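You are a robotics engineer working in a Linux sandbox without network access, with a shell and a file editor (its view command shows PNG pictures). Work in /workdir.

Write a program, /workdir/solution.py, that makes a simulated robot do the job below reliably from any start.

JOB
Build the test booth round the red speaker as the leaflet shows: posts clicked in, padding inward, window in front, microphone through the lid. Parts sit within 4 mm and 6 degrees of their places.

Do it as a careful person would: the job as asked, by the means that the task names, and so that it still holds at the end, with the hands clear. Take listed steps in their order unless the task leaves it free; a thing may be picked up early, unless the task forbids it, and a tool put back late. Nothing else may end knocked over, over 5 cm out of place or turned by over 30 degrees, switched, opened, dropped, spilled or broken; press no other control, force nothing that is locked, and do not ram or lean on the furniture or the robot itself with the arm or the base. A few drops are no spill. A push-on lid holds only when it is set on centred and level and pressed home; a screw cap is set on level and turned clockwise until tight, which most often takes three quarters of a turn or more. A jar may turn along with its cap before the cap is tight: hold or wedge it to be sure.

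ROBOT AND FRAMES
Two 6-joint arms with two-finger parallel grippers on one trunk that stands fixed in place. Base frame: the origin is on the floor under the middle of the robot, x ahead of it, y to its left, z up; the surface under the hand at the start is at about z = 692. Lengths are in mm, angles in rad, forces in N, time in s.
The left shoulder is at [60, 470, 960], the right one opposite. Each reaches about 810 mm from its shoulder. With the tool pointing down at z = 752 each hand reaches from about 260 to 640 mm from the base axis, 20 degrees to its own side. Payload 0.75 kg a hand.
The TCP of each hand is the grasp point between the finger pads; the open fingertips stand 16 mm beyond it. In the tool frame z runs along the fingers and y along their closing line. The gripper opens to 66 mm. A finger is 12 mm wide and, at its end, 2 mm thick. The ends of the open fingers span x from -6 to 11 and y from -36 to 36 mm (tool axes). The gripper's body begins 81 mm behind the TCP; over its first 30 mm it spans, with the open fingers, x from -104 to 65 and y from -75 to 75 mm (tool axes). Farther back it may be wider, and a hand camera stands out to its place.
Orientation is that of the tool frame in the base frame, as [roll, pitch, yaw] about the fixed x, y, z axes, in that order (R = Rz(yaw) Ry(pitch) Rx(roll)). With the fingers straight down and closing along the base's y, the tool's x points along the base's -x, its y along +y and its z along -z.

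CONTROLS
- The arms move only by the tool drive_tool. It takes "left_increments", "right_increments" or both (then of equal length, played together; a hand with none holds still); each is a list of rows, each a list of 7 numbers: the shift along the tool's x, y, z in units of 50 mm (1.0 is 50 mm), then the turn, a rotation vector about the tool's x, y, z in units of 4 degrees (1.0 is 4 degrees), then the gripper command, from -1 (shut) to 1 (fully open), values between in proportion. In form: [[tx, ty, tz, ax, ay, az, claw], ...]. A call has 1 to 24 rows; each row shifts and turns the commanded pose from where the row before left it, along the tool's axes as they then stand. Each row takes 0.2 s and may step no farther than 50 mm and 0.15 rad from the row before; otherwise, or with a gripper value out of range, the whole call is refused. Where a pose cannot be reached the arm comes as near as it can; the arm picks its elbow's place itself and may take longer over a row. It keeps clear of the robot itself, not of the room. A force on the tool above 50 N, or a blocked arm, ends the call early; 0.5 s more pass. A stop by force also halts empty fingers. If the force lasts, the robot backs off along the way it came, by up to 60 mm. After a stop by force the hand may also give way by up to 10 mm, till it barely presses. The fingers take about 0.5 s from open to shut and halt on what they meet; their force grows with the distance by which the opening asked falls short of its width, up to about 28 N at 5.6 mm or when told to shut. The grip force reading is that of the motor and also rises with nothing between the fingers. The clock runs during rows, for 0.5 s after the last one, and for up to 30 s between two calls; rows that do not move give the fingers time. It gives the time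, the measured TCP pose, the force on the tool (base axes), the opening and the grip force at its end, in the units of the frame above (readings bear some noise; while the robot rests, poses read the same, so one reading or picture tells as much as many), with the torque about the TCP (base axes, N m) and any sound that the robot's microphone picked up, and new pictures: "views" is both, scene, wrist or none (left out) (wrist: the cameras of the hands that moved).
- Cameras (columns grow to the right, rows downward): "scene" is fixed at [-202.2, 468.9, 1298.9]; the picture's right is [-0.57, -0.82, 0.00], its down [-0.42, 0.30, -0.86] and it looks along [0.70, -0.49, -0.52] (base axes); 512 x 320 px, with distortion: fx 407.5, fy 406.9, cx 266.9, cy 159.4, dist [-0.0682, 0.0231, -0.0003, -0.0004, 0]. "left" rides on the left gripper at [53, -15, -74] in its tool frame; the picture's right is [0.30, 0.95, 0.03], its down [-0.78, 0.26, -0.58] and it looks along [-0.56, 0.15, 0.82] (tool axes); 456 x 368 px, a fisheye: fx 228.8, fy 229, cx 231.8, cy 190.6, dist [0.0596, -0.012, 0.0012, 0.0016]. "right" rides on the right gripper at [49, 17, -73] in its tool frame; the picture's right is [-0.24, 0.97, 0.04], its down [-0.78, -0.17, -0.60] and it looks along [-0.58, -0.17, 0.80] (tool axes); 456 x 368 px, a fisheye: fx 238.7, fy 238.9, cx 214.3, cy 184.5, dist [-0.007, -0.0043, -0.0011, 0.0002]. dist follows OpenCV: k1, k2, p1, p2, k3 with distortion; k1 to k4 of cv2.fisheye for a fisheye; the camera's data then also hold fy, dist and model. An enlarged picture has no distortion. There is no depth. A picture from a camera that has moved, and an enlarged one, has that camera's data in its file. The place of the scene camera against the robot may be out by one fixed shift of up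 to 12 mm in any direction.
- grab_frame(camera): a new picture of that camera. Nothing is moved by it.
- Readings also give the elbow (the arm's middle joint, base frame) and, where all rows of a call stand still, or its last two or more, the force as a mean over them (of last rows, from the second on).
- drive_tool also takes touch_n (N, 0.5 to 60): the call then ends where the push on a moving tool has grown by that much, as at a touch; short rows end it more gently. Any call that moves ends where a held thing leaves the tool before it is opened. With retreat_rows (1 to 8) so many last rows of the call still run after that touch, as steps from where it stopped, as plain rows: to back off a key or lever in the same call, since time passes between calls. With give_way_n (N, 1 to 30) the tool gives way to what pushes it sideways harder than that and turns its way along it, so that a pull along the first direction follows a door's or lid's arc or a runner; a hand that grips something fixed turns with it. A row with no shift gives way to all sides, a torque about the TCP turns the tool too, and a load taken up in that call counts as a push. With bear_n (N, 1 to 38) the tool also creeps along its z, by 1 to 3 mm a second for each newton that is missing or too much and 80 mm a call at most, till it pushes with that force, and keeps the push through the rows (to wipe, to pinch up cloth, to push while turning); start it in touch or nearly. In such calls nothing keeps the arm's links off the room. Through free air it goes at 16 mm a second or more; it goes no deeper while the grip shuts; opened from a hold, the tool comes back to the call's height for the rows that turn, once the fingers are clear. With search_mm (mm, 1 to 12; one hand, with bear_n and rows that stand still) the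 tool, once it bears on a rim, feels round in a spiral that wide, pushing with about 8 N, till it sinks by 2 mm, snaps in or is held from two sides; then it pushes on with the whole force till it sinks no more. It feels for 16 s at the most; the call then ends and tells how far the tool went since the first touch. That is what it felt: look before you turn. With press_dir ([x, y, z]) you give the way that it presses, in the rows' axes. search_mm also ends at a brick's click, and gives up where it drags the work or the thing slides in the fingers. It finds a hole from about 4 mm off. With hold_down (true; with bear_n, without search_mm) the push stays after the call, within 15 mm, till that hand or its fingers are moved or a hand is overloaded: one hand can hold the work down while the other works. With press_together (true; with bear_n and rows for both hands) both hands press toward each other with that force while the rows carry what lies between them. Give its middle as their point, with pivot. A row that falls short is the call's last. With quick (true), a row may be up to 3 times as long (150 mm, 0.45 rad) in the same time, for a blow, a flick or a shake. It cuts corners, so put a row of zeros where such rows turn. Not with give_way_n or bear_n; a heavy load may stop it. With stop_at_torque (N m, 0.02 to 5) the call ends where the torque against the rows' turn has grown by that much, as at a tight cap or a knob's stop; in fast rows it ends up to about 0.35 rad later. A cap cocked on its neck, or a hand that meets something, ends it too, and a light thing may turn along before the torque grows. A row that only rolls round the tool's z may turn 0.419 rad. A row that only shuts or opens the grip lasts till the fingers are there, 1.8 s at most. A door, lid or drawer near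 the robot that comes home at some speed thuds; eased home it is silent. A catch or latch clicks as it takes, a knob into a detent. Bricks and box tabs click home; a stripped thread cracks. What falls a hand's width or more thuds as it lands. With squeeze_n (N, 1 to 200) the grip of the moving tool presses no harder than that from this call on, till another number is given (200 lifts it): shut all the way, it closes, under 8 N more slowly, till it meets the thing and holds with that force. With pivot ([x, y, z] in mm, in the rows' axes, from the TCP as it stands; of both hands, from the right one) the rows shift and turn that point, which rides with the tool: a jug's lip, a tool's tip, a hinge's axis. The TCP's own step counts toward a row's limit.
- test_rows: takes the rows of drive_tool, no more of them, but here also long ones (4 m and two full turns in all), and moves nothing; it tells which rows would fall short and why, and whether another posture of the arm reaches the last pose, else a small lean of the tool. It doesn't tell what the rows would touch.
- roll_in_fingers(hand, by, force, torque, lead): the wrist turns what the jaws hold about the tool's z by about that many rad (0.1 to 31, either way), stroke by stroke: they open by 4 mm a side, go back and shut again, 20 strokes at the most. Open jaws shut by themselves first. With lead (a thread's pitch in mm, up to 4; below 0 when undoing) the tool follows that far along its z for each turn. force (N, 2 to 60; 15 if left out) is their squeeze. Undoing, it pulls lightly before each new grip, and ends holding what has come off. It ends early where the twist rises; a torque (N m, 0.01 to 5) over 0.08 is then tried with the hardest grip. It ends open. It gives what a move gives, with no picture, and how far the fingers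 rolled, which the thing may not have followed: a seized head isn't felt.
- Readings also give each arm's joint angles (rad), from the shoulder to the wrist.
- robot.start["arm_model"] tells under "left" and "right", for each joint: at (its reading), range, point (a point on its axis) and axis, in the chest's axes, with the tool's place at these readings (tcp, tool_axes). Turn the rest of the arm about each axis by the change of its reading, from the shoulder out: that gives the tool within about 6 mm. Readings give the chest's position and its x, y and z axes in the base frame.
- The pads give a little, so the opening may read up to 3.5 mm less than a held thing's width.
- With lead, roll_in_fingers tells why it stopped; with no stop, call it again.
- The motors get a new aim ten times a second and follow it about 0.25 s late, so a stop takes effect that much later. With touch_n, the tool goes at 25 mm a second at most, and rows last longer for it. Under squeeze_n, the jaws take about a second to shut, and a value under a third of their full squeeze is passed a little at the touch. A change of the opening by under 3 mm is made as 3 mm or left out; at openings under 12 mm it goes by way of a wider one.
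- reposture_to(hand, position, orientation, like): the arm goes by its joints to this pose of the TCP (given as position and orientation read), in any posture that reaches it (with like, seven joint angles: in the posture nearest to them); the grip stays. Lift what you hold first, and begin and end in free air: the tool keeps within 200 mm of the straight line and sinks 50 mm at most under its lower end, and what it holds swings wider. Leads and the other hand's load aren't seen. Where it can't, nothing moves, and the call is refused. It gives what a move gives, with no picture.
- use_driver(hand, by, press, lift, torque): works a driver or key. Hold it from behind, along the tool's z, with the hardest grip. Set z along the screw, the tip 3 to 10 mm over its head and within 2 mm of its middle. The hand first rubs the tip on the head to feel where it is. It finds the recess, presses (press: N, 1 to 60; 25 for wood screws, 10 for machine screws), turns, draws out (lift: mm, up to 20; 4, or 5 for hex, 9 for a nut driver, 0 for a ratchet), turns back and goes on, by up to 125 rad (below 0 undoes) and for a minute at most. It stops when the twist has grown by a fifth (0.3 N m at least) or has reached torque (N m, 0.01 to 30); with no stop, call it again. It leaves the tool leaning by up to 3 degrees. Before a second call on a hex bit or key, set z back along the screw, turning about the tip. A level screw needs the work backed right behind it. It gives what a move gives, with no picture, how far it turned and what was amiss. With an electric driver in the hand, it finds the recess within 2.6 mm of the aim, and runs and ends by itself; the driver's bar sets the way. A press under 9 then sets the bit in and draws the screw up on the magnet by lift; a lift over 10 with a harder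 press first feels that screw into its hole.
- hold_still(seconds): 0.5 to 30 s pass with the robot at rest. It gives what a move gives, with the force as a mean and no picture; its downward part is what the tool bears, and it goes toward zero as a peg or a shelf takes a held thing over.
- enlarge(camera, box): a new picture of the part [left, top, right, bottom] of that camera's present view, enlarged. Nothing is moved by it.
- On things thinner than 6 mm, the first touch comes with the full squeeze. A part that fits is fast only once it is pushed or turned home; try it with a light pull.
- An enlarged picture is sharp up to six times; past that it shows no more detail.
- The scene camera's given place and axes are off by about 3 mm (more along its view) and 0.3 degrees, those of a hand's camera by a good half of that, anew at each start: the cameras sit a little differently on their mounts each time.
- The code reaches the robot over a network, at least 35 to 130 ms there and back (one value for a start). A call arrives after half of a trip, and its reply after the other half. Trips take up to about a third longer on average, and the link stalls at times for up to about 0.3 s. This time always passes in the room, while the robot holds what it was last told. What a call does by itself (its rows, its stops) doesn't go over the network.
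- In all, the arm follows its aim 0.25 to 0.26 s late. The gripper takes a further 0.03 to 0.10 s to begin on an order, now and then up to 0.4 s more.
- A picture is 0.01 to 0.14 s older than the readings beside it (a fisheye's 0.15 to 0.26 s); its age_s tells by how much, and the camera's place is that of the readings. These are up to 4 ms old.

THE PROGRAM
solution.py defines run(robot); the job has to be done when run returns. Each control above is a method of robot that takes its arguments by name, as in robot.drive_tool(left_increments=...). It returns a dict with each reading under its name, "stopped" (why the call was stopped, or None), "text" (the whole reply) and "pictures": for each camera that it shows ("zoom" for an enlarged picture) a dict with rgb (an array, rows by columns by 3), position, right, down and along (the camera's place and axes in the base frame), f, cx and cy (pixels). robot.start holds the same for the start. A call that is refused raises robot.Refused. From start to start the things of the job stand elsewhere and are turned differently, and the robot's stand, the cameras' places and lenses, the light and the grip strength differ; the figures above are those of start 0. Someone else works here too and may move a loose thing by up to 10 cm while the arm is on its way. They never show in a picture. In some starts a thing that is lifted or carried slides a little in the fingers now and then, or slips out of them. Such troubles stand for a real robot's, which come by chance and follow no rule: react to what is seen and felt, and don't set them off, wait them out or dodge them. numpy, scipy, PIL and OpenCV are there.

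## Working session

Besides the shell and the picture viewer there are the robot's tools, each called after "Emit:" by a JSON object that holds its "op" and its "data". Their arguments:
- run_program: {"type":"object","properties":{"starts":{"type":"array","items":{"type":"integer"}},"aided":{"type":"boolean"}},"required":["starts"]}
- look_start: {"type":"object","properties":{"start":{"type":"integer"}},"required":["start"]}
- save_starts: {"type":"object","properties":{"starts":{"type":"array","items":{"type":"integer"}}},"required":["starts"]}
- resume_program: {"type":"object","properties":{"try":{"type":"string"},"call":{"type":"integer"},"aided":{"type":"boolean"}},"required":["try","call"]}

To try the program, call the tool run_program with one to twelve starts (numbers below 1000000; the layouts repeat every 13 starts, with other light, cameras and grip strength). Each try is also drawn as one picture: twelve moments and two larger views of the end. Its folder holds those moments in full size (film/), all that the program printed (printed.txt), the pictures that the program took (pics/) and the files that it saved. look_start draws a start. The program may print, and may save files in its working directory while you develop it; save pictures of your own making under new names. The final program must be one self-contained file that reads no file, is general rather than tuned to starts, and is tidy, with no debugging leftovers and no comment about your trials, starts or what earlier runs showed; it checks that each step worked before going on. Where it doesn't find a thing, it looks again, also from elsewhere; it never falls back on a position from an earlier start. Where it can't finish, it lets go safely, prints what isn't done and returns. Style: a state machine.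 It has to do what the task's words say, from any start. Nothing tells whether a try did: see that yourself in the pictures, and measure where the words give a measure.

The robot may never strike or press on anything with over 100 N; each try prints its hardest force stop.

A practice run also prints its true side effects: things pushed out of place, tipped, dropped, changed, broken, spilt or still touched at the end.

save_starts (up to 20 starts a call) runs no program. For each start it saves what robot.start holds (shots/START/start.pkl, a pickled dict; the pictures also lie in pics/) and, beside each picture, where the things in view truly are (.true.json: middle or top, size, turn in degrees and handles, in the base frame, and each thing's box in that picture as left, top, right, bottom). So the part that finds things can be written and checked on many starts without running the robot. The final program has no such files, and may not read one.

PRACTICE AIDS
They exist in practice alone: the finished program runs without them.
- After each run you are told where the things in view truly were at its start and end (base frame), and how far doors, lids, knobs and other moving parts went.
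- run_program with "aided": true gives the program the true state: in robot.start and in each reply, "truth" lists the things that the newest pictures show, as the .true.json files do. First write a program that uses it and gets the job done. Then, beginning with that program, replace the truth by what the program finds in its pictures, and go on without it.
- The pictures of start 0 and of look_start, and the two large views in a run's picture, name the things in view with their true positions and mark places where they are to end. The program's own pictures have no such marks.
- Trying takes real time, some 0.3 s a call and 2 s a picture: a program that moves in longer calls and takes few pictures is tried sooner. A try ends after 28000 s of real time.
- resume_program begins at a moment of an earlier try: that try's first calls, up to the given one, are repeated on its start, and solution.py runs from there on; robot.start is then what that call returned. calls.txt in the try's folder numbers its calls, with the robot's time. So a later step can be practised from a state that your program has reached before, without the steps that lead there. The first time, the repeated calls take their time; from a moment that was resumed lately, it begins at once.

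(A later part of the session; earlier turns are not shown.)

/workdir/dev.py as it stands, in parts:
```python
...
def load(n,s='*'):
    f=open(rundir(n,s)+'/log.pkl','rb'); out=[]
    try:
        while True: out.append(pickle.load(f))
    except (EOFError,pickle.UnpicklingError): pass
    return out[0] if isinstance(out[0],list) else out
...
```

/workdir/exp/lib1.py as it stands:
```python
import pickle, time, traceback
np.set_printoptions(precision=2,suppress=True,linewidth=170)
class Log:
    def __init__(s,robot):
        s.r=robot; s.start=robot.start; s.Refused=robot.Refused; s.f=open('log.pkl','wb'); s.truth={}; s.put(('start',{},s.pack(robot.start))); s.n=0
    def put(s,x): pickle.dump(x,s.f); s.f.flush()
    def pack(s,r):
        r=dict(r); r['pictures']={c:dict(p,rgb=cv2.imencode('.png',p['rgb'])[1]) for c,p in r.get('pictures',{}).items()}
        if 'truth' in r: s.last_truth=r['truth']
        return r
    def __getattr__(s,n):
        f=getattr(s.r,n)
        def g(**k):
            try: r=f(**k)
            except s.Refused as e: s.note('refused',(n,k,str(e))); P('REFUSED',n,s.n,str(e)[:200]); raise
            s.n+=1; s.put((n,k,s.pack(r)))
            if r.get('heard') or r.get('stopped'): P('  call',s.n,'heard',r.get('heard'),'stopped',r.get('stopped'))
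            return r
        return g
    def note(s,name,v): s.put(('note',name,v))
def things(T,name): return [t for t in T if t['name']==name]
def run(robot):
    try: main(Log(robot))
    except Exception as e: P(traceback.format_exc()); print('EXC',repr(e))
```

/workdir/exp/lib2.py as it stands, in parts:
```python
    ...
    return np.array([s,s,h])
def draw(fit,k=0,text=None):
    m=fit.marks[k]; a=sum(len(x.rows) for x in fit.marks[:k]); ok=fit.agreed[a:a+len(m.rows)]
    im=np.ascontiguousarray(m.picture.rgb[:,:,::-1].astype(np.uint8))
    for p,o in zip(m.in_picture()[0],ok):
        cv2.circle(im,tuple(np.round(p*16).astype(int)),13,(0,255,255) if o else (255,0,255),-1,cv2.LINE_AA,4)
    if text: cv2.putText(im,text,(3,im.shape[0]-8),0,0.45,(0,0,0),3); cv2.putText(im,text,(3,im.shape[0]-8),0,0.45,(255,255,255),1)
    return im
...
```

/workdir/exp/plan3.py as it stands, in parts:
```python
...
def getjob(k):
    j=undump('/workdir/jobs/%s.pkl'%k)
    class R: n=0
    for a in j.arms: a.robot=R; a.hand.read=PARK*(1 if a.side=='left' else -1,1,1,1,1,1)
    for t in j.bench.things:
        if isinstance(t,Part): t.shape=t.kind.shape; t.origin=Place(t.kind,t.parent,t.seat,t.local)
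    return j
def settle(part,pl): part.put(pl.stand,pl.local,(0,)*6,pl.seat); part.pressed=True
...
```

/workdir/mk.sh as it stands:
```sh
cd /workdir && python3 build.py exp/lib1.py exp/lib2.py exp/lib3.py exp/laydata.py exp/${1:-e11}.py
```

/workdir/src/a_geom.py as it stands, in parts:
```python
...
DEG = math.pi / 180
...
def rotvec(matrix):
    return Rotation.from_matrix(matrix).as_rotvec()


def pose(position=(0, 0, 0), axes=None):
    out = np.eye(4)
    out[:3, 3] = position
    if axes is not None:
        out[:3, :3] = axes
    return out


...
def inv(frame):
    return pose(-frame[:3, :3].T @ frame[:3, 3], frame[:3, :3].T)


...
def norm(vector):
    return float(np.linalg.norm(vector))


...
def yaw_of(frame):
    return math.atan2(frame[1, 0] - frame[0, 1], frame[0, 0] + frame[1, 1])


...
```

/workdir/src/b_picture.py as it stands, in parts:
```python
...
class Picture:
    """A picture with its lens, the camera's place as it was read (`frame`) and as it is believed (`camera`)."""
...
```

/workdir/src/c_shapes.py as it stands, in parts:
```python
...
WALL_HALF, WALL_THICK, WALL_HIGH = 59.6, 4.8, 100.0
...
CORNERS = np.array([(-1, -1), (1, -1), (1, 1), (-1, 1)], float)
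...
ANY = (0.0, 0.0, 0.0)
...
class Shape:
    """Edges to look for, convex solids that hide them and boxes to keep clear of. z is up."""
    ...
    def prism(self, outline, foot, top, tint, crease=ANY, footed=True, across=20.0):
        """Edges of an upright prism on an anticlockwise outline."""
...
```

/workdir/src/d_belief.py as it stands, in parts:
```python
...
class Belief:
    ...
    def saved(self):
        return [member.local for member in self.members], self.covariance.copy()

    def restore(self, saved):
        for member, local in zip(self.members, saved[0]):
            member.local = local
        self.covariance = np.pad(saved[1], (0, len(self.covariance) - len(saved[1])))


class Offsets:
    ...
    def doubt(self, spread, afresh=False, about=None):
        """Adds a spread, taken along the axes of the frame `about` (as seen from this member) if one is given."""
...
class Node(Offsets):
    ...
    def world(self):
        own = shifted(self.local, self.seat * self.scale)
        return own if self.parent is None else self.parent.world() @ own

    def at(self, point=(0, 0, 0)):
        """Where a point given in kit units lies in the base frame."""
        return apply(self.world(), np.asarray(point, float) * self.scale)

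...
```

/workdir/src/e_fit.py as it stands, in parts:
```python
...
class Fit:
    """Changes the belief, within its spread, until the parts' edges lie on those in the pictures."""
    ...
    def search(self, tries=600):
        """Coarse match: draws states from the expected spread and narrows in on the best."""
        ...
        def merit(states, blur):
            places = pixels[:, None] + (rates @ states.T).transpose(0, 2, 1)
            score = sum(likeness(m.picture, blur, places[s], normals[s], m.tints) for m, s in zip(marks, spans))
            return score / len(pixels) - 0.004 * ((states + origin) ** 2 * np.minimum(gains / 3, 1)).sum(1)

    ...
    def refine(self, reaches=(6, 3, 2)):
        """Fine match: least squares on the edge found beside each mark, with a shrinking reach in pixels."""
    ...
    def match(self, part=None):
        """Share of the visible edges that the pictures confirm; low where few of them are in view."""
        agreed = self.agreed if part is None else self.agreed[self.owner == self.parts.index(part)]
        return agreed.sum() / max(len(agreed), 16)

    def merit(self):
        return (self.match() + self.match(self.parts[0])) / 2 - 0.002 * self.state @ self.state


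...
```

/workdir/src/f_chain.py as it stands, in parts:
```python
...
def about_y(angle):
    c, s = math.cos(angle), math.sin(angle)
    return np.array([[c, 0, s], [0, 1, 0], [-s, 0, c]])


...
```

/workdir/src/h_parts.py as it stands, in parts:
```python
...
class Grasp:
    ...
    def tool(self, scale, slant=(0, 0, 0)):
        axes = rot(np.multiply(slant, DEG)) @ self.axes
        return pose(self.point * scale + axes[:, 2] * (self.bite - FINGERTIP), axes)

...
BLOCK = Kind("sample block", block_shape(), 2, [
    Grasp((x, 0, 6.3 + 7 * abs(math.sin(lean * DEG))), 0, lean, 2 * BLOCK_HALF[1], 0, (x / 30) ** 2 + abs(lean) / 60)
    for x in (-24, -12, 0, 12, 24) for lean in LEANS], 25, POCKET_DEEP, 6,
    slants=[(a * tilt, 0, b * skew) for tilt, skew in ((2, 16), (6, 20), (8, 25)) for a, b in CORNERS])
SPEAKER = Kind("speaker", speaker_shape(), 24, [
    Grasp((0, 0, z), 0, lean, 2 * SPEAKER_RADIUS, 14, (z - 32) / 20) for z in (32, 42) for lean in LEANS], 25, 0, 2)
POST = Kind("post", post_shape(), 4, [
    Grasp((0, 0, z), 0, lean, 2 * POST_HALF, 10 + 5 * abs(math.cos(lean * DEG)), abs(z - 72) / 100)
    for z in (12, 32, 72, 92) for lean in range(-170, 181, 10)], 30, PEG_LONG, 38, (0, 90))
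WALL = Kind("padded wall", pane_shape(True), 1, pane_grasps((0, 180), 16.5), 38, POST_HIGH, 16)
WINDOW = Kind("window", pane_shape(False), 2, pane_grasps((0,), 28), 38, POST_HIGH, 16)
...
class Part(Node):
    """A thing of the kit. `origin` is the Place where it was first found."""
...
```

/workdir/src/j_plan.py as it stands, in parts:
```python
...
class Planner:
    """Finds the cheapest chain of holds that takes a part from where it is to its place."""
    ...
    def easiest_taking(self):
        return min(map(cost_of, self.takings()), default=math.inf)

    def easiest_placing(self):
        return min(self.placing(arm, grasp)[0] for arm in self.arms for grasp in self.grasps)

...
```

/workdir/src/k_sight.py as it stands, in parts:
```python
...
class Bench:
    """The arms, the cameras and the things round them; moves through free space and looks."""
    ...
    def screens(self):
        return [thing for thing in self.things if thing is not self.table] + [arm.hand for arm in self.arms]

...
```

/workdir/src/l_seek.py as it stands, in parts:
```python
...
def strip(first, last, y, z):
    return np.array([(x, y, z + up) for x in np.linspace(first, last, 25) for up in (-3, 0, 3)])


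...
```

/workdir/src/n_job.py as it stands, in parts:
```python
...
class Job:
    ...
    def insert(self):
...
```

```bash
cd /workdir && df -h . | tail -1; du -sh runs; awk '/== window/{n++} n==1' runs/022_start64/dbg.txt | head -34 | cut -c1-130; sed -n 1,400p src/l_seek.py | sed -n '/^class Scout/,$p'
```

```text
/dev/vda        252G   12G   70G  15% /
11G	runs
== window [  0.  -66.1   0. ] call 557 1.8 R40@[ 0. 76.] [ 0.08 -1.27]
  fit 140 ok window 0.83/107 all 0.89 chi 1 [-1.2  1.3 -0. ] [ 0.  -0.   0.3] call 561
  fit 141 ok window 0.77/99 all 0.86 chi 3 [ 0.1  0.2 -0.1] [ 0.  -0.1 -0.1] call 565
   grasp [0.17 0.6  0.15]
  fit 142 ok window 0.71/84 all 0.71 chi 0 [-0.2  0.4  0.1] [ 0.2 -0.  -0.1] call 573
 then 0.9 R40@[ 0. 76.]
  fit 143 ok base 0.95/43 all 0.89 chi 3 [-0.3 -0.2 -0. ] [-0.  0.  0.] call 577
  fit 144 ok window 0.81/104 all 0.81 chi 2 [-0.3 -0.1 -0.1] [ 0.   0.4 -0. ] call 577
   seen [ -1.8  -0.2 114.2  -0.1   0.5   0.1] [114.73 114.72 113.6  113.59]
   peck (0, 0) 4 [-0.1  0.5 96.6  0.1  0.1  0.2] 100.4 [2.2 0.6 3.2]
  fit 145 ok base 0.91/47 all 0.90 chi 2 [ 0.1  0.1 -0. ] [-0.  0. -0.] call 583
  fit 146 ok window 0.81/95 all 0.81 chi 1 [-0.  -0.   0.3] [-0. -0.  0.] call 583
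   seen [ 0.   0.4 96.8  0.1  0.1  0.2] [96.92 96.92 96.71 96.71]
   down [-0.2 -0.  83.3  0.1  0.1  0.2] [1.2 0.9 3.2]
   down [-0.4  0.7 69.1  0.1  0.1  0.1] [2.2 0.7 3.2]
   down [-0.2  0.4 54.8  0.2  0.1  0.3] [2.5 0.6 1.7]
   down [-0.2  0.5 41.   0.1  0.1  0.3] [2.2 0.3 2.3]
   down [-0.2  0.4 27.   0.1  0.1  0.4] [2.  0.8 2.5]
   down [-0.1  0.4 12.3  0.1 -0.   0. ] [2.3 1.2 2.9]
   down [ 0.3 -0.4  1.8 -0.1 -0.1 -0. ] [1.5 1.3 4.4]
   press 6 [ 0.7 -0.7  1.6 -0.2 -0.3 -0. ] [-0.7  0.   8.9] False
   press 14 [ 0.7 -0.3  1.6 -0.2 -0.3  0.2] [-4.5 -1.  16.4] False
  fit 147 ok base 0.95/40 all 0.90 chi 12 [ 0.2  0.1 -0.1] [-0.  0. -0.] call 595
  fit 148 FAILED window 0.38/6 all 0.38 chi 0 [-0.3 -0.  -1.1] [-0.   0.3  0. ] call 595
SETBACK the window does not show in the hand 595
  fit 149 ok window 0.74/194 all 0.74 chi 3 [-0.4 -0.6 -0.3] [-0.1  0.4  0.1] call 610
 then 0.9 R40@[ 0. 76.]
  fit 150 ok base 0.89/90 all 0.88 chi 4 [ 0. -0.  0.] [-0. -0.  0.] call 615
  fit 151 ok window 0.80/122 all 0.80 chi 0 [-0.2 -0.  -0.2] [0.  0.2 0. ] call 615
   seen [  0.    0.8 112.7   0.    0.2   0.4] [112.85 112.85 112.52 112.52]
   peck (0, 0) 4 [-0.7  0.  96.8  0.   0.1 -0.1] 100.0 [15.3  4.1  0.6]
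  fit 152 ok base 0.84/95 all 0.88 chi 4 [ 0.2  0.1 -0. ] [ 0. -0.  0.] call 621
  fit 153 ok window 0.81/115 all 0.81 chi 0 [-0.   0.  -0.1] [0. 0. 0.] call 621
   seen [-0.8  0.  96.8  0.   0.2 -0.1] [96.94 96.95 96.59 96.6 ]
class Scout:
    """Looks for the things of the kit, and learns on the way how the arms and cameras truly stand."""

    def __init__(self, bench):
        self.bench, self.belief = bench, bench.belief
        self.eyes = []
        self.blank = self.belief.saved(), list(bench.things), bench.fog.shape

    def forget(self):
        self.belief.restore(self.blank[0])
        self.bench.things, self.bench.fog.shape = list(self.blank[1]), self.blank[2]

    def seek(self, group, camera, picture, area, rests=None, need=0.6):
        """Looks for a thing, with what sits in it, all over an area and closely at the likeliest places."""
        bench, thing = self.bench, group[0]
        bench.things = [other for other in bench.things if other not in group]
        sweep, saved, was = Sweep(bench, group, picture), self.belief.saved(), (thing.parent, thing.seat)
        slack = 0.0 if thing.kind in STANDS else 1.0
        spread = sweep.pitch, sweep.pitch, slack, slack, slack, sweep.pitch / sweep.radius / DEG
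        options, close = [], None
        for spot, axes in sweep.candidates(*area, rests or thing.kind.rests[:1]):
            self.belief.restore(saved)
            bench.stand_at(thing, spot, axes)
            thing.doubt(spread, True, pose(axes=axes.T))
            points = edge_points(*group)
            if close is None or close.inside(close.project(apply(inv(camera.node.world()), points))).mean() < 0.9:
                close = camera.close_up(points, 14)
            fit = Fit([close], group, bench.screens()).search(300).refine()
            options.append((fit, thing.parent, thing.seat))
            if min(fit.match(), fit.match(thing)) > 0.85:
                break
        self.belief.restore(saved)
        if options:
            bench.fit, thing.parent, thing.seat = max(options, key=lambda option: option[0].merit())
            if min(bench.fit.match(), bench.fit.match(thing)) > need:
                bench.fit.accept()
                bench.things += group
                return True
        thing.parent, thing.seat = was
        return False

    def look(self, points, distances, facing=Z, arm=None):
        """Takes a free hand's camera to a new viewpoint on these points, as near to `facing` as may be; gives it."""
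        middle, bench = points.mean(0), self.bench
        arm = arm or min(bench.arms, key=lambda arm: norm(arm.chain.shoulder - middle - 200 * facing) + 300 * bool(arm.load))

        def liking(_, eye):
            return unit(eye - middle) @ facing + min([120] + [norm(eye - other) for other in self.eyes[-3:]]) / 300

        bench.park(arm.other)
        bench.vantage(arm, points, distances, liking)
        self.eyes.append(arm.camera.node.at())
        return arm.camera

    def _floor(self, area):
        xs, ys, _ = np.linspace(*area, 9)[1::2].T
        return np.array(list(itertools.product(xs, ys, [self.bench.table.at()[2] + 40])))

    def track_down(self, groups, area, rests=None, looks=7):
        """Looks from one viewpoint after another until each thing has shown twice in one place; gives those that have not."""
        bench, seen = self.bench, {group[0]: int(group[0] in self.bench.things) for group in groups}
        expected = [thing for thing in seen if seen[thing]]
        for _ in range(looks):
            groups = [group for group in groups if seen[group[0]] < 2]
            if not groups:
                break
            known = all(seen[group[0]] for group in groups)
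            points = edge_points(*(group[0] for group in groups)) if known else self._floor(area)
            wide = np.ptp(points, axis=0).max()
            camera = self.look(points, np.clip(wide, 240, 340) * np.array((1, 1.4)), unit(Z - 0.4 * X))
            picture = None
            for group in groups:
                if (seen[group[0]] or group[0] in expected) and bench.locate(
                        group, [camera.close_up(edge_points(*group), 14)], (1, 4), 0.6):
                    seen[group[0]] += 1
                    bench.things += [thing for thing in group if thing not in bench.things]
                else:
                    picture = picture or (camera.whole() if norm(area[1] - area[0]) > 500 else camera.close_up(self._floor(area), 40))
                    seen[group[0]] = int(self.seek(group, camera, picture, area, rests))
        missing = [group for group in groups if seen[group[0]] < 2]
        bench.things = [thing for thing in bench.things if not any(thing in group for group in missing)]
        return [group[0] for group in missing]

    def require(self, groups, area):
        for thing in self.track_down(groups, area):
            raise Setback(f"the {thing.kind.name} is nowhere to be seen")

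    def find_again(self, thing):
        """Looks for a thing where it is expected, then farther and farther round; first for what it stood on."""
        bench = self.bench
        if isinstance(thing.parent, Part):
            self.find_again(thing.parent)
        group, middle = [thing] + [other for other in bench.things if other.parent is thing], thing.at()
        for half in (140, 300):
            if not self.track_down([group], area_round(middle, half), thing.kind.rests, 5):
                return
        raise Setback(f"the {thing.kind.name} is nowhere to be seen")

    def find_in_hand(self, arm):
        """Sees with both cameras how a part sits in the fingers."""
        for _ in range(3):
            self.bench.watch(arm.other, outline(arm.load))
            if self.bench.sight(arm.load, self.bench.arms, (1, 5, 14)):
                return
        raise Setback(f"the {arm.load.kind.name} does not show in the hand")

    def calibrate(self, arm, base, views=8):
        """Views of the base from very different postures show the joints' hidden offsets."""
        bench, seen = self.bench, []

        def novelty(joints, _):
            changes = [norm((joints - other) * (2, 1.5, 1.5, 1, 1, 0.7)) for other in seen]
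            return min(changes, default=-norm(joints - arm.hand.joints))

        good = 0
        while good < views:
            if len(seen) - good > 2 + good:
                raise Setback(f"the {arm.side} hand's camera does not make out the base")
            bench.vantage(arm, outline(base)[1::2], (260, 420), novelty)
            seen.append(arm.hand.joints)
            good += bench.locate([base], [arm.camera.close_up(outline(base), 50 if good < 2 else 12)], need=0.6)
        bench.park(arm)

    def shade(self, picture, thing, points):
        """Log colour at these points on a thing, or None if they are not in view."""
        to_camera = inv(picture.camera.world())
        points = apply(to_camera, thing.at(points))
        pixels = picture.project(points)
        screens = [other for other in self.bench.screens() if other is not thing]
        shown = picture.inside(pixels) & ~hidden(points, to_camera, screens)
        if shown.mean() < 0.4:
            return None
        return np.log(np.quantile(sample(picture.rgb, pixels[None, shown])[0], 0.6, axis=0) + 12)

    def contrast(self, picture, thing, inner, outer, tint):
        """By how much the inner points are more of this tint than the outer ones; 0 if either is not in view."""
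        shades = [self.shade(picture, thing, points) for points in (inner, outer)]
        return 0.0 if any(shade is None for shade in shades) else (shades[0] - shades[1]) @ tint

    def find_base(self):
        """Finds the dark plate with its orange pocket, and sets both arms' errors by it."""
        bench = self.bench
        base = Part(self.belief, BASE, bench.table)
        ends = np.concatenate([circle(3, 8) + (sign * 36, 0) for sign in (-1, 1)]) @ np.eye(2, 3)
        for x, y in ((440, -130), (440, 130), (420, -330), (500, -50), (420, 330)):
            self.forget()
            area = area_round((x, y), 215, 120)
            camera = self.look(self._floor(area), (400, 500))
            if not self.seek([base], camera, camera.whole(), area, need=0.75):
                continue
            along = self.contrast(bench.fit.pictures[0], base, ends - Z * POCKET_DEEP, ends[:, (1, 0, 2)], ORANGE)
            P('  pocket', along)
            if abs(along) > 0.3:
                bench.table.local = shifted(bench.table.local, Z * base.local[2, 3])
                base.local = shifted(base.local, -Z * base.local[2, 3])
                base.count_from(0 if along > 0 else math.pi / 2)
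                bench.befog(160, base.at()[0] + 160)
                for arm in (camera.arm, camera.arm.other):
                    self.calibrate(arm, base)
                P('  calibrated', self.belief.size.local[:2])
                self.belief.size.doubt((0.2, 2.5, 0, 0, 0, 0))
                return base
        raise Setback("the base is nowhere to be seen")

    def turn_right_way(self, things, inner, outer, tint, side):
        """Of two equal ways round, gives each thing the one that has a patch of this tint on that side of its y."""
        votes = {thing: 0 for thing in things}
        for attempt in range(9):
            unsure = [thing for thing in things if abs(votes[thing]) < 2]
            if not unsure:
                break
            normal = unsure[0].world()[:3, 1]
            normal = normal * (np.sign(-normal[0]) if abs(normal[0]) > 0.4 else (-1) ** attempt)
            points = [thing.at(outer * (1, np.sign(normal @ thing.world()[:3, 1]), 1)) + normal for thing in unsure]
            camera = self.look(np.concatenate(points), (240, 380), unit(normal + 1.2 * Z))
            picture = camera.close_up(outline(*things), 15)
            self.bench.locate([things[0]] + self.bench.company(things[0]), [picture])
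            for thing in things:
                facing = unit(apply(inv(thing.world()), camera.node.at()) - inner.mean(0) * (1, 0, 1))[1]
                mirror = 1, np.sign(facing), 1
                step = self.contrast(picture, thing, inner * mirror, outer * mirror, tint)
                P('  contrast', thing.kind.name, facing, step)
                if step and abs(facing) > 0.2 + inner[0, 1] / 300:
                    votes[thing] += np.sign(facing * side * (step - 0.25))
        for thing, vote in votes.items():
            if not vote:
                raise Setback(f"it does not show which way round the {thing.kind.name} is")
            thing.count_from(0 if vote > 0 else math.pi)

    def find_window(self, panes):
        """The pane whose upper edge is clearly the least green."""
        top = np.linspace((-50, 0, WALL_HIGH), (50, 0, WALL_HIGH), 40)
        for _ in range(4):
            picture = self.look(outline(*panes)[1::2], (220, 320)).close_up(outline(*panes), 15)
            self.bench.locate([panes[0].parent] + self.bench.company(panes[0].parent), [picture], need=0)
            for pane in panes:
                pane.doubt(PANE_PLAY)
                self.bench.locate([pane], [picture])
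            shades = [self.shade(picture, pane, top) for pane in panes]
            if all(shade is not None for shade in shades):
                greens = np.array(shades) @ GREEN
                P('  greens', greens)
                if np.diff(np.sort(greens))[0] > 0.25:
                    return panes[greens.argmin()]
        raise Setback("it does not show which pane is the window")

    def find_rack(self, area):
        rack = Part(self.belief, RACK, self.bench.table)
        across = upright((0, 0, 0), math.pi / 2)
        posts = [Part(self.belief, POST, rack, None, (1, 1, 0.3, 0.5, 0.5, 2.5), (x, POST_LINE, 0)) for x in RACK_ROW]
        panes = [Part(self.belief, WALL, rack, across, PANE_PLAY, (x, PANE_LINE, RACK_FLOOR - RACK_HIGH)) for x in RACK_ROW]
        self.require([[rack] + posts + panes], area)
        window = self.find_window(panes)
        window.kind, window.shape = WINDOW, WINDOW.shape
        window.put(rack, across, PANE_PLAY, window.seat)
        padding, border = (strip(-40, 40, WALL_THICK / 2, z) for z in (PAD_TOP - 10, WALL_HIGH - 7))
        self.turn_right_way([pane for pane in panes if pane is not window], padding, border, -np.array(GREEN), 1)

    def find_board(self, area):
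        board = Part(self.belief, BOARD, self.bench.table)
        self.require([[board]], area)
        area = area_round(board.at(), 160)
        self.require([[Part(self.belief, kind, board)] for kind in (LID, SPEAKER, MICROPHONE, BLOCK)], area)
        self.track_down([[Part(self.belief, HOLDER, board)]], area, looks=3)

    def survey(self):
        """Finds the whole kit; gives the base."""
        base = self.find_base()
        self.require([[Part(self.belief, LEAFLET, self.bench.table)]], area_round(base.at() + (210, -90, 0), 180))
        self.find_rack(area_round(base.at() + Y * 270, 215))
        self.find_board(area_round(base.at() - Y * 270, 215))
        self.bench.things.remove(self.bench.fog)
        ends = np.concatenate([strip(sign * (LABEL_HALF + 14), sign * (BASE_HALF - 5), BASE_HALF, -BASE_HIGH / 2) for sign in (-1, 1)])
        self.turn_right_way([base], strip(-LABEL_HALF, LABEL_HALF, BASE_HALF, -BASE_HIGH / 2), ends, LIGHT, -1)
        return base


def area_round(middle, half, high=0):
    middle = np.array([*middle[:2], 0], float)
    return middle - (half, half, high), middle + (half, half, high)


def strip(first, last, y, z):
    return np.array([(x, y, z + up) for x in np.linspace(first, last, 25) for up in (-3, 0, 3)])


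def edge_points(*things):
    return np.concatenate([thing.at(np.array(thing.shape.edges)[:, :3]) for thing in things])
```

```bash
cd /workdir && cp -r src old/src_022 && sed -n '/def candidates/,/^class Scout/p' src/l_seek.py | head -40; cat > exp/slide1.py <<'E'
import sys; sys.path.insert(0,'/workdir')
from dev import *
exec(open('exp/lib1.py').read().split('def draw')[1].split('FITS=')[0].join(['def draw','']))
C=[x for x in load(22,58) if x[0]!='note']
class R: pass
R.start=dict(C[0][2],pictures={c:dict(p,rgb=cv2.imdecode(p['rgb'],1)) for c,p in C[0][2]['pictures'].items()})
ims=[]
for tint in (ANY,(-1.5,.45,1.05)):
    b=Bench(R); arm=b.arms[1]; arm.note(C[609][2]); B=b.belief; B.size.local[:2]=-10.24,6.77; B.size.doubt((.1,.3,0,0,0,0),True)
    g=[g for g in WINDOW.grasps if g.point[0]==14 and abs(g.point[2]-76.5)<.3 and round(np.arctan2(-g.axes[2,0],-g.axes[2,2])/DEG)==40][0]
    w=Part(B,WINDOW,arm.hand); s=Shape(); s.prism(CORNERS*(WALL_HALF,WALL_THICK/2),0,WALL_HIGH,tint,across=WALL_THICK); w.shape=s
    pic=Picture(dict(C[610][2]['pictures']['zoom'],rgb=cv2.imdecode(C[610][2]['pictures']['zoom']['rgb'],1)),arm.camera.node)
    sv=B.saved(); res=[]; t=time.time()
    for a in range(-30,31,10):
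      for k in range(2):
        B.restore(sv); T=g.tool(w.scale)
        w.put(arm.hand,pose(Z*8,about_y(a*DEG))@pose(-Z*8)@inv(T),(5,.4,5,.5,5,.5),about=T)
        f=Fit([pic],[w],b.screens()).search().refine(); D=w.local@T
        res.append((f.merit(),f.match(),a,D[:3,3].round(1),(rotvec(D[:3,:3])/DEG).round(1),draw(f)))
    res.sort(key=lambda r:-r[0]); print(time.time()-t)
    for r in res[:6]: print('%.2f %.2f'%r[:2],*r[2:5])
    ims.append(res[0][5])
cv2.imwrite('v/a.png',np.hstack(ims))
E
rm -f v/a.png; python3 exp/slide1.py; grep -n -A12 'def prism' src/c_shapes.py
```

```text
    def candidates(self, low, high, rests, count=6):
        """The likeliest spots and attitudes between two corners."""
        side, found = self.CELL * self.pitch, []
        steps = np.arange(self.CELL) * self.pitch
        cell = np.array(list(itertools.product(np.arange(low[2], high[2] + 1, 30), steps, steps)))[:, ::-1]
        attitudes = list(self._attitudes(rests))
        for x, y in itertools.product(np.arange(low[0], high[0], side), np.arange(low[1], high[1], side)):
            spots = cell + (x, y, 0)
            lifts = self.bench.heights_under(spots)
            found += [(*self._best_in(spots, lifts, axes), axes) for axes in attitudes]
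        chosen = []
        for score, spot, axes in sorted(found, key=lambda option: -option[0])[:40 * count]:
            self.bench.stand_at(self.thing, spot, axes)
            if score and len(chosen) < count and self._free() and all(
                    stride_between(pose(spot, axes), pose(*other), self.radius) > 4 * self.pitch for other in chosen):
                chosen.append((spot, axes))
        return chosen


class Scout:
76:    def prism(self, outline, foot, top, tint, crease=ANY, footed=True, across=20.0):
77-        """Edges of an upright prism on an anticlockwise outline."""
78-        outline = np.asarray(outline, float)
79-        self.rim(outline, top, 1, (across, top - foot), tint, crease)
80-        if footed:
81-            self.rim(outline, foot, -1, (across, top - foot), tint, crease)
82-        for before, here, after in zip(np.roll(outline, 1, 0), outline, np.roll(outline, -1, 0)):
83-            a, b = here - before, after - here
84-            if a[0] * b[1] - a[1] * b[0] > 0:
85-                self.edge([*here, foot], [*here, top], unit([a[1], -a[0], 0]), unit([b[1], -b[0], 0]),
86-                          (norm(a), norm(b)), tint, ANY)
87-
88-    def box(self, half, foot, top, tint, crease=ANY, footed=True):Traceback (most recent call last):
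  File "/workdir/exp/slide1.py", line 3, in <module>
    exec(open('exp/lib1.py').read().split('def draw')[1].split('FITS=')[0].join(['def draw','']))
         ~~~~~~~~~~~~~~~~~~~~~~~~~~~~~~~~~~~~~~~~~~~~^^^
IndexError: list index out of range
```

```bash
cd /workdir && cat > exp/plan4.py <<'E'
import sys; sys.path.insert(0,'/workdir/exp')
from plan3 import *
for k in sys.argv[1:]:
    j=getjob(k); t=time.time()
    one=lambda K:[p for p in j.parts if p.kind is K][0]
    pl=[Planner(j.arms,j.bench.things,one(POST),p).easiest_placing() for p in j.places[2:6]]
    tk=[Planner(j.arms,j.bench.things,p,None).easiest_taking() for p in j.parts if p.kind is POST]
    for p,q in zip([one(BLOCK),one(SPEAKER)]+[p for p in j.parts if p.kind is POST],j.places): settle(p,q)
    t=time.time(); pw=[Planner(j.arms,j.bench.things,one(p.kind),p).easiest_placing() for p in j.places[6:10]]; t=time.time()-t
    tw=[Planner(j.arms,j.bench.things,p,None).easiest_taking() for p in j.parts if p.kind in (WALL,WINDOW)]
    print(k,j.base.at().round(),round(yaw_of(j.base.world())/DEG),'post take %.1f place %.1f'%(max(tk),max(pl)),'pane take',np.round(tw,1),'place',np.round(pw,1),'%.1fs'%t)
E
python3 exp/plan4.py 0 1 2 3 4 5 6 7 8 10 11 12
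```

```text
0 [423. -29. 716.] -169 post take 0.0 place 0.0 pane take [0. 0. 0. 0.] place [0.  0.  0.3 0. ] 0.5s
1 [ 414. -290.  731.] -42 post take 0.1 place 0.0 pane take [0.  0.  0.1 0.3] place [0. 0. 0. 0.] 0.5s
2 [496. -61. 726.] 12 post take 0.0 place 0.5 pane take [0. 0. 0. 0.] place [2.8 0.3 0.  0. ] 0.5s
3 [519.   8. 717.] 81 post take 0.0 place 0.6 pane take [0. 0. 0. 0.] place [0.1 0.2 0.3 inf] 0.4s
4 [ 424. -216.  768.] -7 post take 0.8 place 0.0 pane take [0. 0. 0. 0.] place [0. 0. 0. 0.] 0.5s
5 [524. -87. 802.] -178 post take 0.7 place 0.7 pane take [0.  0.  0.1 inf] place [0.1 0.1 inf 1.4] 0.4s
6 [ 471. -156.  831.] 19 post take 0.3 place 0.1 pane take [0. 0. 0. 0.] place [1.9 0.1 0.  0. ] 0.4s
7 [ 560. -120.  814.] -162 post take 0.5 place 0.6 pane take [0. 0. 0. 0.] place [0.3 0.2 inf 0.4] 0.4s
8 [325.  25. 711.] 106 post take 0.0 place 0.0 pane take [0. 0. 0. 0.] place [0. 0. 0. 0.] 0.7s
10 [478. -74. 811.] 163 post take 0.7 place 0.5 pane take [0.  0.  0.  0.2] place [0.1 0.1 0.4 2.3] 0.4s
11 [ 491. -227.  793.] -84 post take inf place 0.0 pane take [0.  0.  0.1 0.5] place [0.  0.2 0.  0. ] 0.5s
12 [ 525. -199.  798.] 88 post take 1.4 place 0.2 pane take [0.  0.  0.  0.3] place [0.1 0.  0.  0.5] 0.4s
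```

```bash
cd /workdir && sed -i 's#exp/lib1.py#exp/lib2.py#' exp/slide1.py && python3 exp/slide1.py; sed -n '/def _attitudes/,/def _best_in/p' src/l_seek.py | head -24; sed -n '/def rim/,/def prism/p' src/c_shapes.py
```

```text
0.4690854549407959
0.76 0.78 -10 [ 7.5 -0.1 11.6] [ 0.1 -2.4  0.4]
0.63 0.66 -30 [7.7 0.  5.3] [  1.6 -24.9   0.3]
0.61 0.62 0 [ 0.6 -0.   1.6] [ 0.1 -0.6  0.8]
0.60 0.62 20 [-2.7  0.1  0.3] [ 1.5 21.8  0.1]
0.60 0.63 -20 [4.9 0.1 7. ] [  1.6 -19.6   0.6]
0.57 0.61 -20 [4.4 0.1 6.4] [  1.7 -21.8   0.4]
0.45435237884521484
0.67 0.69 -10 [ 6.8 -0.1 10.7] [ 0.2 -3.7  0.3]
0.54 0.57 0 [-0.7  0.1  2.7] [ 1.3 -1.3  0.9]
0.51 0.54 20 [-5.6  0.2  4.3] [ 1.5 18.7 -0. ]
0.50 0.51 30 [-6.7  0.1  4.9] [ 0.6 23.3  0.3]
0.50 0.53 20 [-2.8  0.1 -0.9] [ 1.6 19.4  0.1]
0.47 0.50 0 [3.8 0.2 3.7] [ 1.6 -3.5  0.2]
    def _attitudes(self, rests):
        kind, yaw = self.thing.kind, yaw_of(self.thing.world())
        for rest in rests:
            period = 2 * math.pi / (1 if rest == 90 else len(kind.turns))
            count = 1 if kind.round and rest != 90 else math.ceil(period * self.radius / self.pitch / 1.6)
            for share in np.arange(count) / count - 0.5:
                yield about_z(yaw + share * period) @ about_y(rest * DEG)

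    def _best_in(self, spots, lifts, axes):
    def rim(self, outline, z, up, widths, tint, crease, hole=False):
        """Level edges round an anticlockwise outline, at its top (up = 1) or its foot (up = -1)."""
        for a, b in zip(outline, np.roll(outline, -1, 0)):
            side = unit([b[1] - a[1], a[0] - b[0], 0]) * (-1 if hole else 1)
            self.edge([*a, z], [*b, z], Z * up, side, widths, tint, crease)

    def prism(self, outline, foot, top, tint, crease=ANY, footed=True, across=20.0):
```

View /workdir/v/a.png

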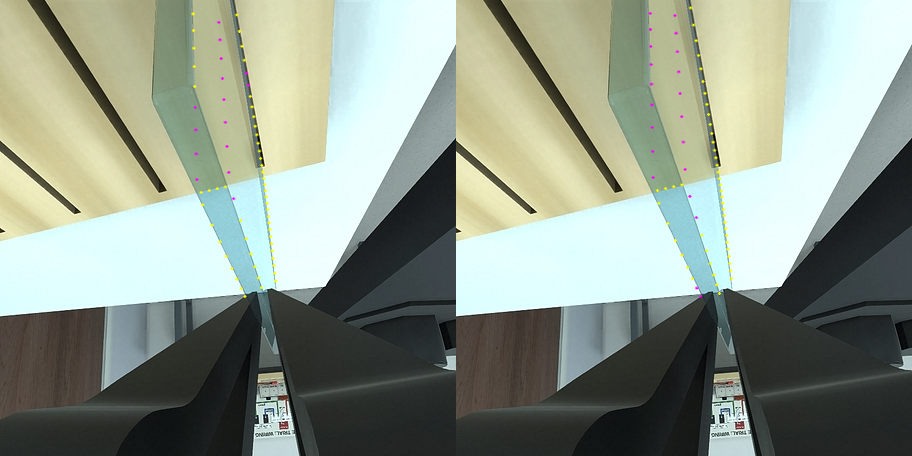

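```bash
cd /workdir && python3 - <<'E'
s=open('exp/slide1.py').read()
s=s.replace("for k in range(2):","for k in (0,7,14,21,28):").replace("pose(-Z*8)@inv(T)","pose(-Z*8)@inv(T)@pose(-Z*k)").replace("(5,.4,5,.5,5,.5)","(4,.4,4,.5,5,.5)").replace("D[:3,3].round(1)","(T[:3,:3]@D[:3,3]).round(1)")
open('exp/slide1.py','w').write(s)
E
rm v/a.png; python3 exp/slide1.py; grep -l slipped runs/*/dbg.txt; grep -h -B6 'slipped' runs/011*/dbg.txt | cut -c1-140 | head -12
python3 - <<'E'
import glob,re,numpy as np
for f in sorted(glob.glob('/workdir/runs/*/dbg.txt')):
    n=0
    for l in open(f):
        m=re.match(r'  fit (\d+) (\w+) (post|padded wall|window|lid|microphone|speaker|sample block) ([\d.]+)/(\d+) all ([\d.]+) chi \d+ \[(.*?)\] \[(.*?)\] call (\d+)',l)
        if m and m[4]==m[6] and int(m[9])>118:
            d=np.array(m[7].split(),float); a=np.array(m[8].split(),float)
            if (np.linalg.norm(d)>3.6 or np.linalg.norm(a[:2])>3) and n<3: print(f[14:26],l.strip()[:120]); n+=1
E
```

```text
1.0018794536590576
0.81 0.82 -10 [  3.4  -0.1 -17.9] [-0.  -2.2  0.3]
0.78 0.79 0 [  1.9  -0.  -16. ] [-0.  -1.8  0.5]
0.78 0.79 -10 [  2.5  -0.1 -16.3] [-0.  -1.9  0.5]
0.77 0.78 -10 [  1.7  -0.1 -14.3] [ 0.1 -2.2  0.5]
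0.73 0.75 10 [ -0.9   0.1 -27. ] [1.4 9.3 0.5]
0.68 0.71 -20 [  3.5   0.1 -18.7] [  1.6 -19.1   0.5]
0.9292707443237305
0.89 0.92 10 [ -6.6  -0.1 -19.5] [-0.1 -1.5 -0.1]
0.88 0.90 10 [ -6.9  -0.1 -17.9] [-0.1 -1.5 -0.1]
0.78 0.79 0 [  1.6  -0.  -18. ] [ 0.  -0.5  0.2]
0.78 0.79 0 [  1.8  -0.  -19.5] [ 0.  -0.3  0.2]
0.77 0.77 0 [  1.3  -0.  -16.5] [ 0.1 -0.7  0.2]
0.76 0.77 -10 [  1.8  -0.1 -16.9] [ 0.1 -0.7  0.1]
runs/022_start54/dbg.txt
017_start0/d fit 45 ok post 0.54/24 all 0.54 chi 9 [-0.1 -0.3 -5.7] [ 0.9  0.  -0.1] call 178
017_start4/d fit 45 ok post 0.76/111 all 0.76 chi 20 [ 6.8 -2.3  1.4] [-1.  -4.5  0.1] call 178
017_start4/d fit 87 ok padded wall 0.92/24 all 0.92 chi 8 [12.5 -0.3  1.4] [-0.  -5.3 -0.3] call 359
017_start4/d fit 91 ok padded wall 1.00/53 all 1.00 chi 4 [-3.6  0.9  1.3] [0.2 1.3 0. ] call 384
019_start9/d fit 115 ok padded wall 0.93/45 all 0.93 chi 7 [-3.8  1.5  0.3] [1.  1.6 0.1] call 510
020_start29/ fit 66 ok speaker 0.71/125 all 0.71 chi 23 [ 4.3 -2.  -0.4] [-1.  -1.7  0. ] call 260
021_start41/ fit 57 ok speaker 0.68/110 all 0.68 chi 26 [ 2.1 -5.7  1.3] [ 0.4  0.1 -1.3] call 163
022_start53/ fit 45 ok sample block 0.55/147 all 0.55 chi 3 [ 7.1  3.1 -0.1] [4.7 0.1 4.1] call 120
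022_start53/ fit 141 ok padded wall 0.64/42 all 0.64 chi 17 [-3.3 -1.1 -2.1] [-1.2  1.1 -0.4] call 533
022_start53/ fit 143 ok padded wall 0.91/91 all 0.91 chi 48 [ 0.9  0.1 -6.8] [0.3 1.3 0.2] call 538
022_start57/ fit 158 ok padded wall 0.97/64 all 0.97 chi 14 [ 3.4 -0.1 -1.2] [-0.1 -1.6  0. ] call 640
022_start58/ fit 76 ok post 0.82/128 all 0.82 chi 4 [ 3.7 -0.4 -0.1] [-0.5 -1.8 -0.1] call 240
022_start58/ fit 151 FAILED window 0.41/106 all 0.41 chi 6 [16.6  2.8 -0.8] [ 1.1 -7.  -1.3] call 624
022_start58/ fit 152 FAILED window 0.36/204 all 0.36 chi 3 [  6.5  -1.6 -11.3] [-1.9 -2.  -1.8] call 637
022_start59/ fit 162 ok padded wall 0.91/94 all 0.91 chi 5 [-7.7 -0.3 -1.7] [ 0.   4.3 -0.5] call 756
022_start63/ fit 90 ok post 0.82/156 all 0.82 chi 8 [ 4.8 -0.4  0.9] [-0.2 -3.5  0.3] call 329
```

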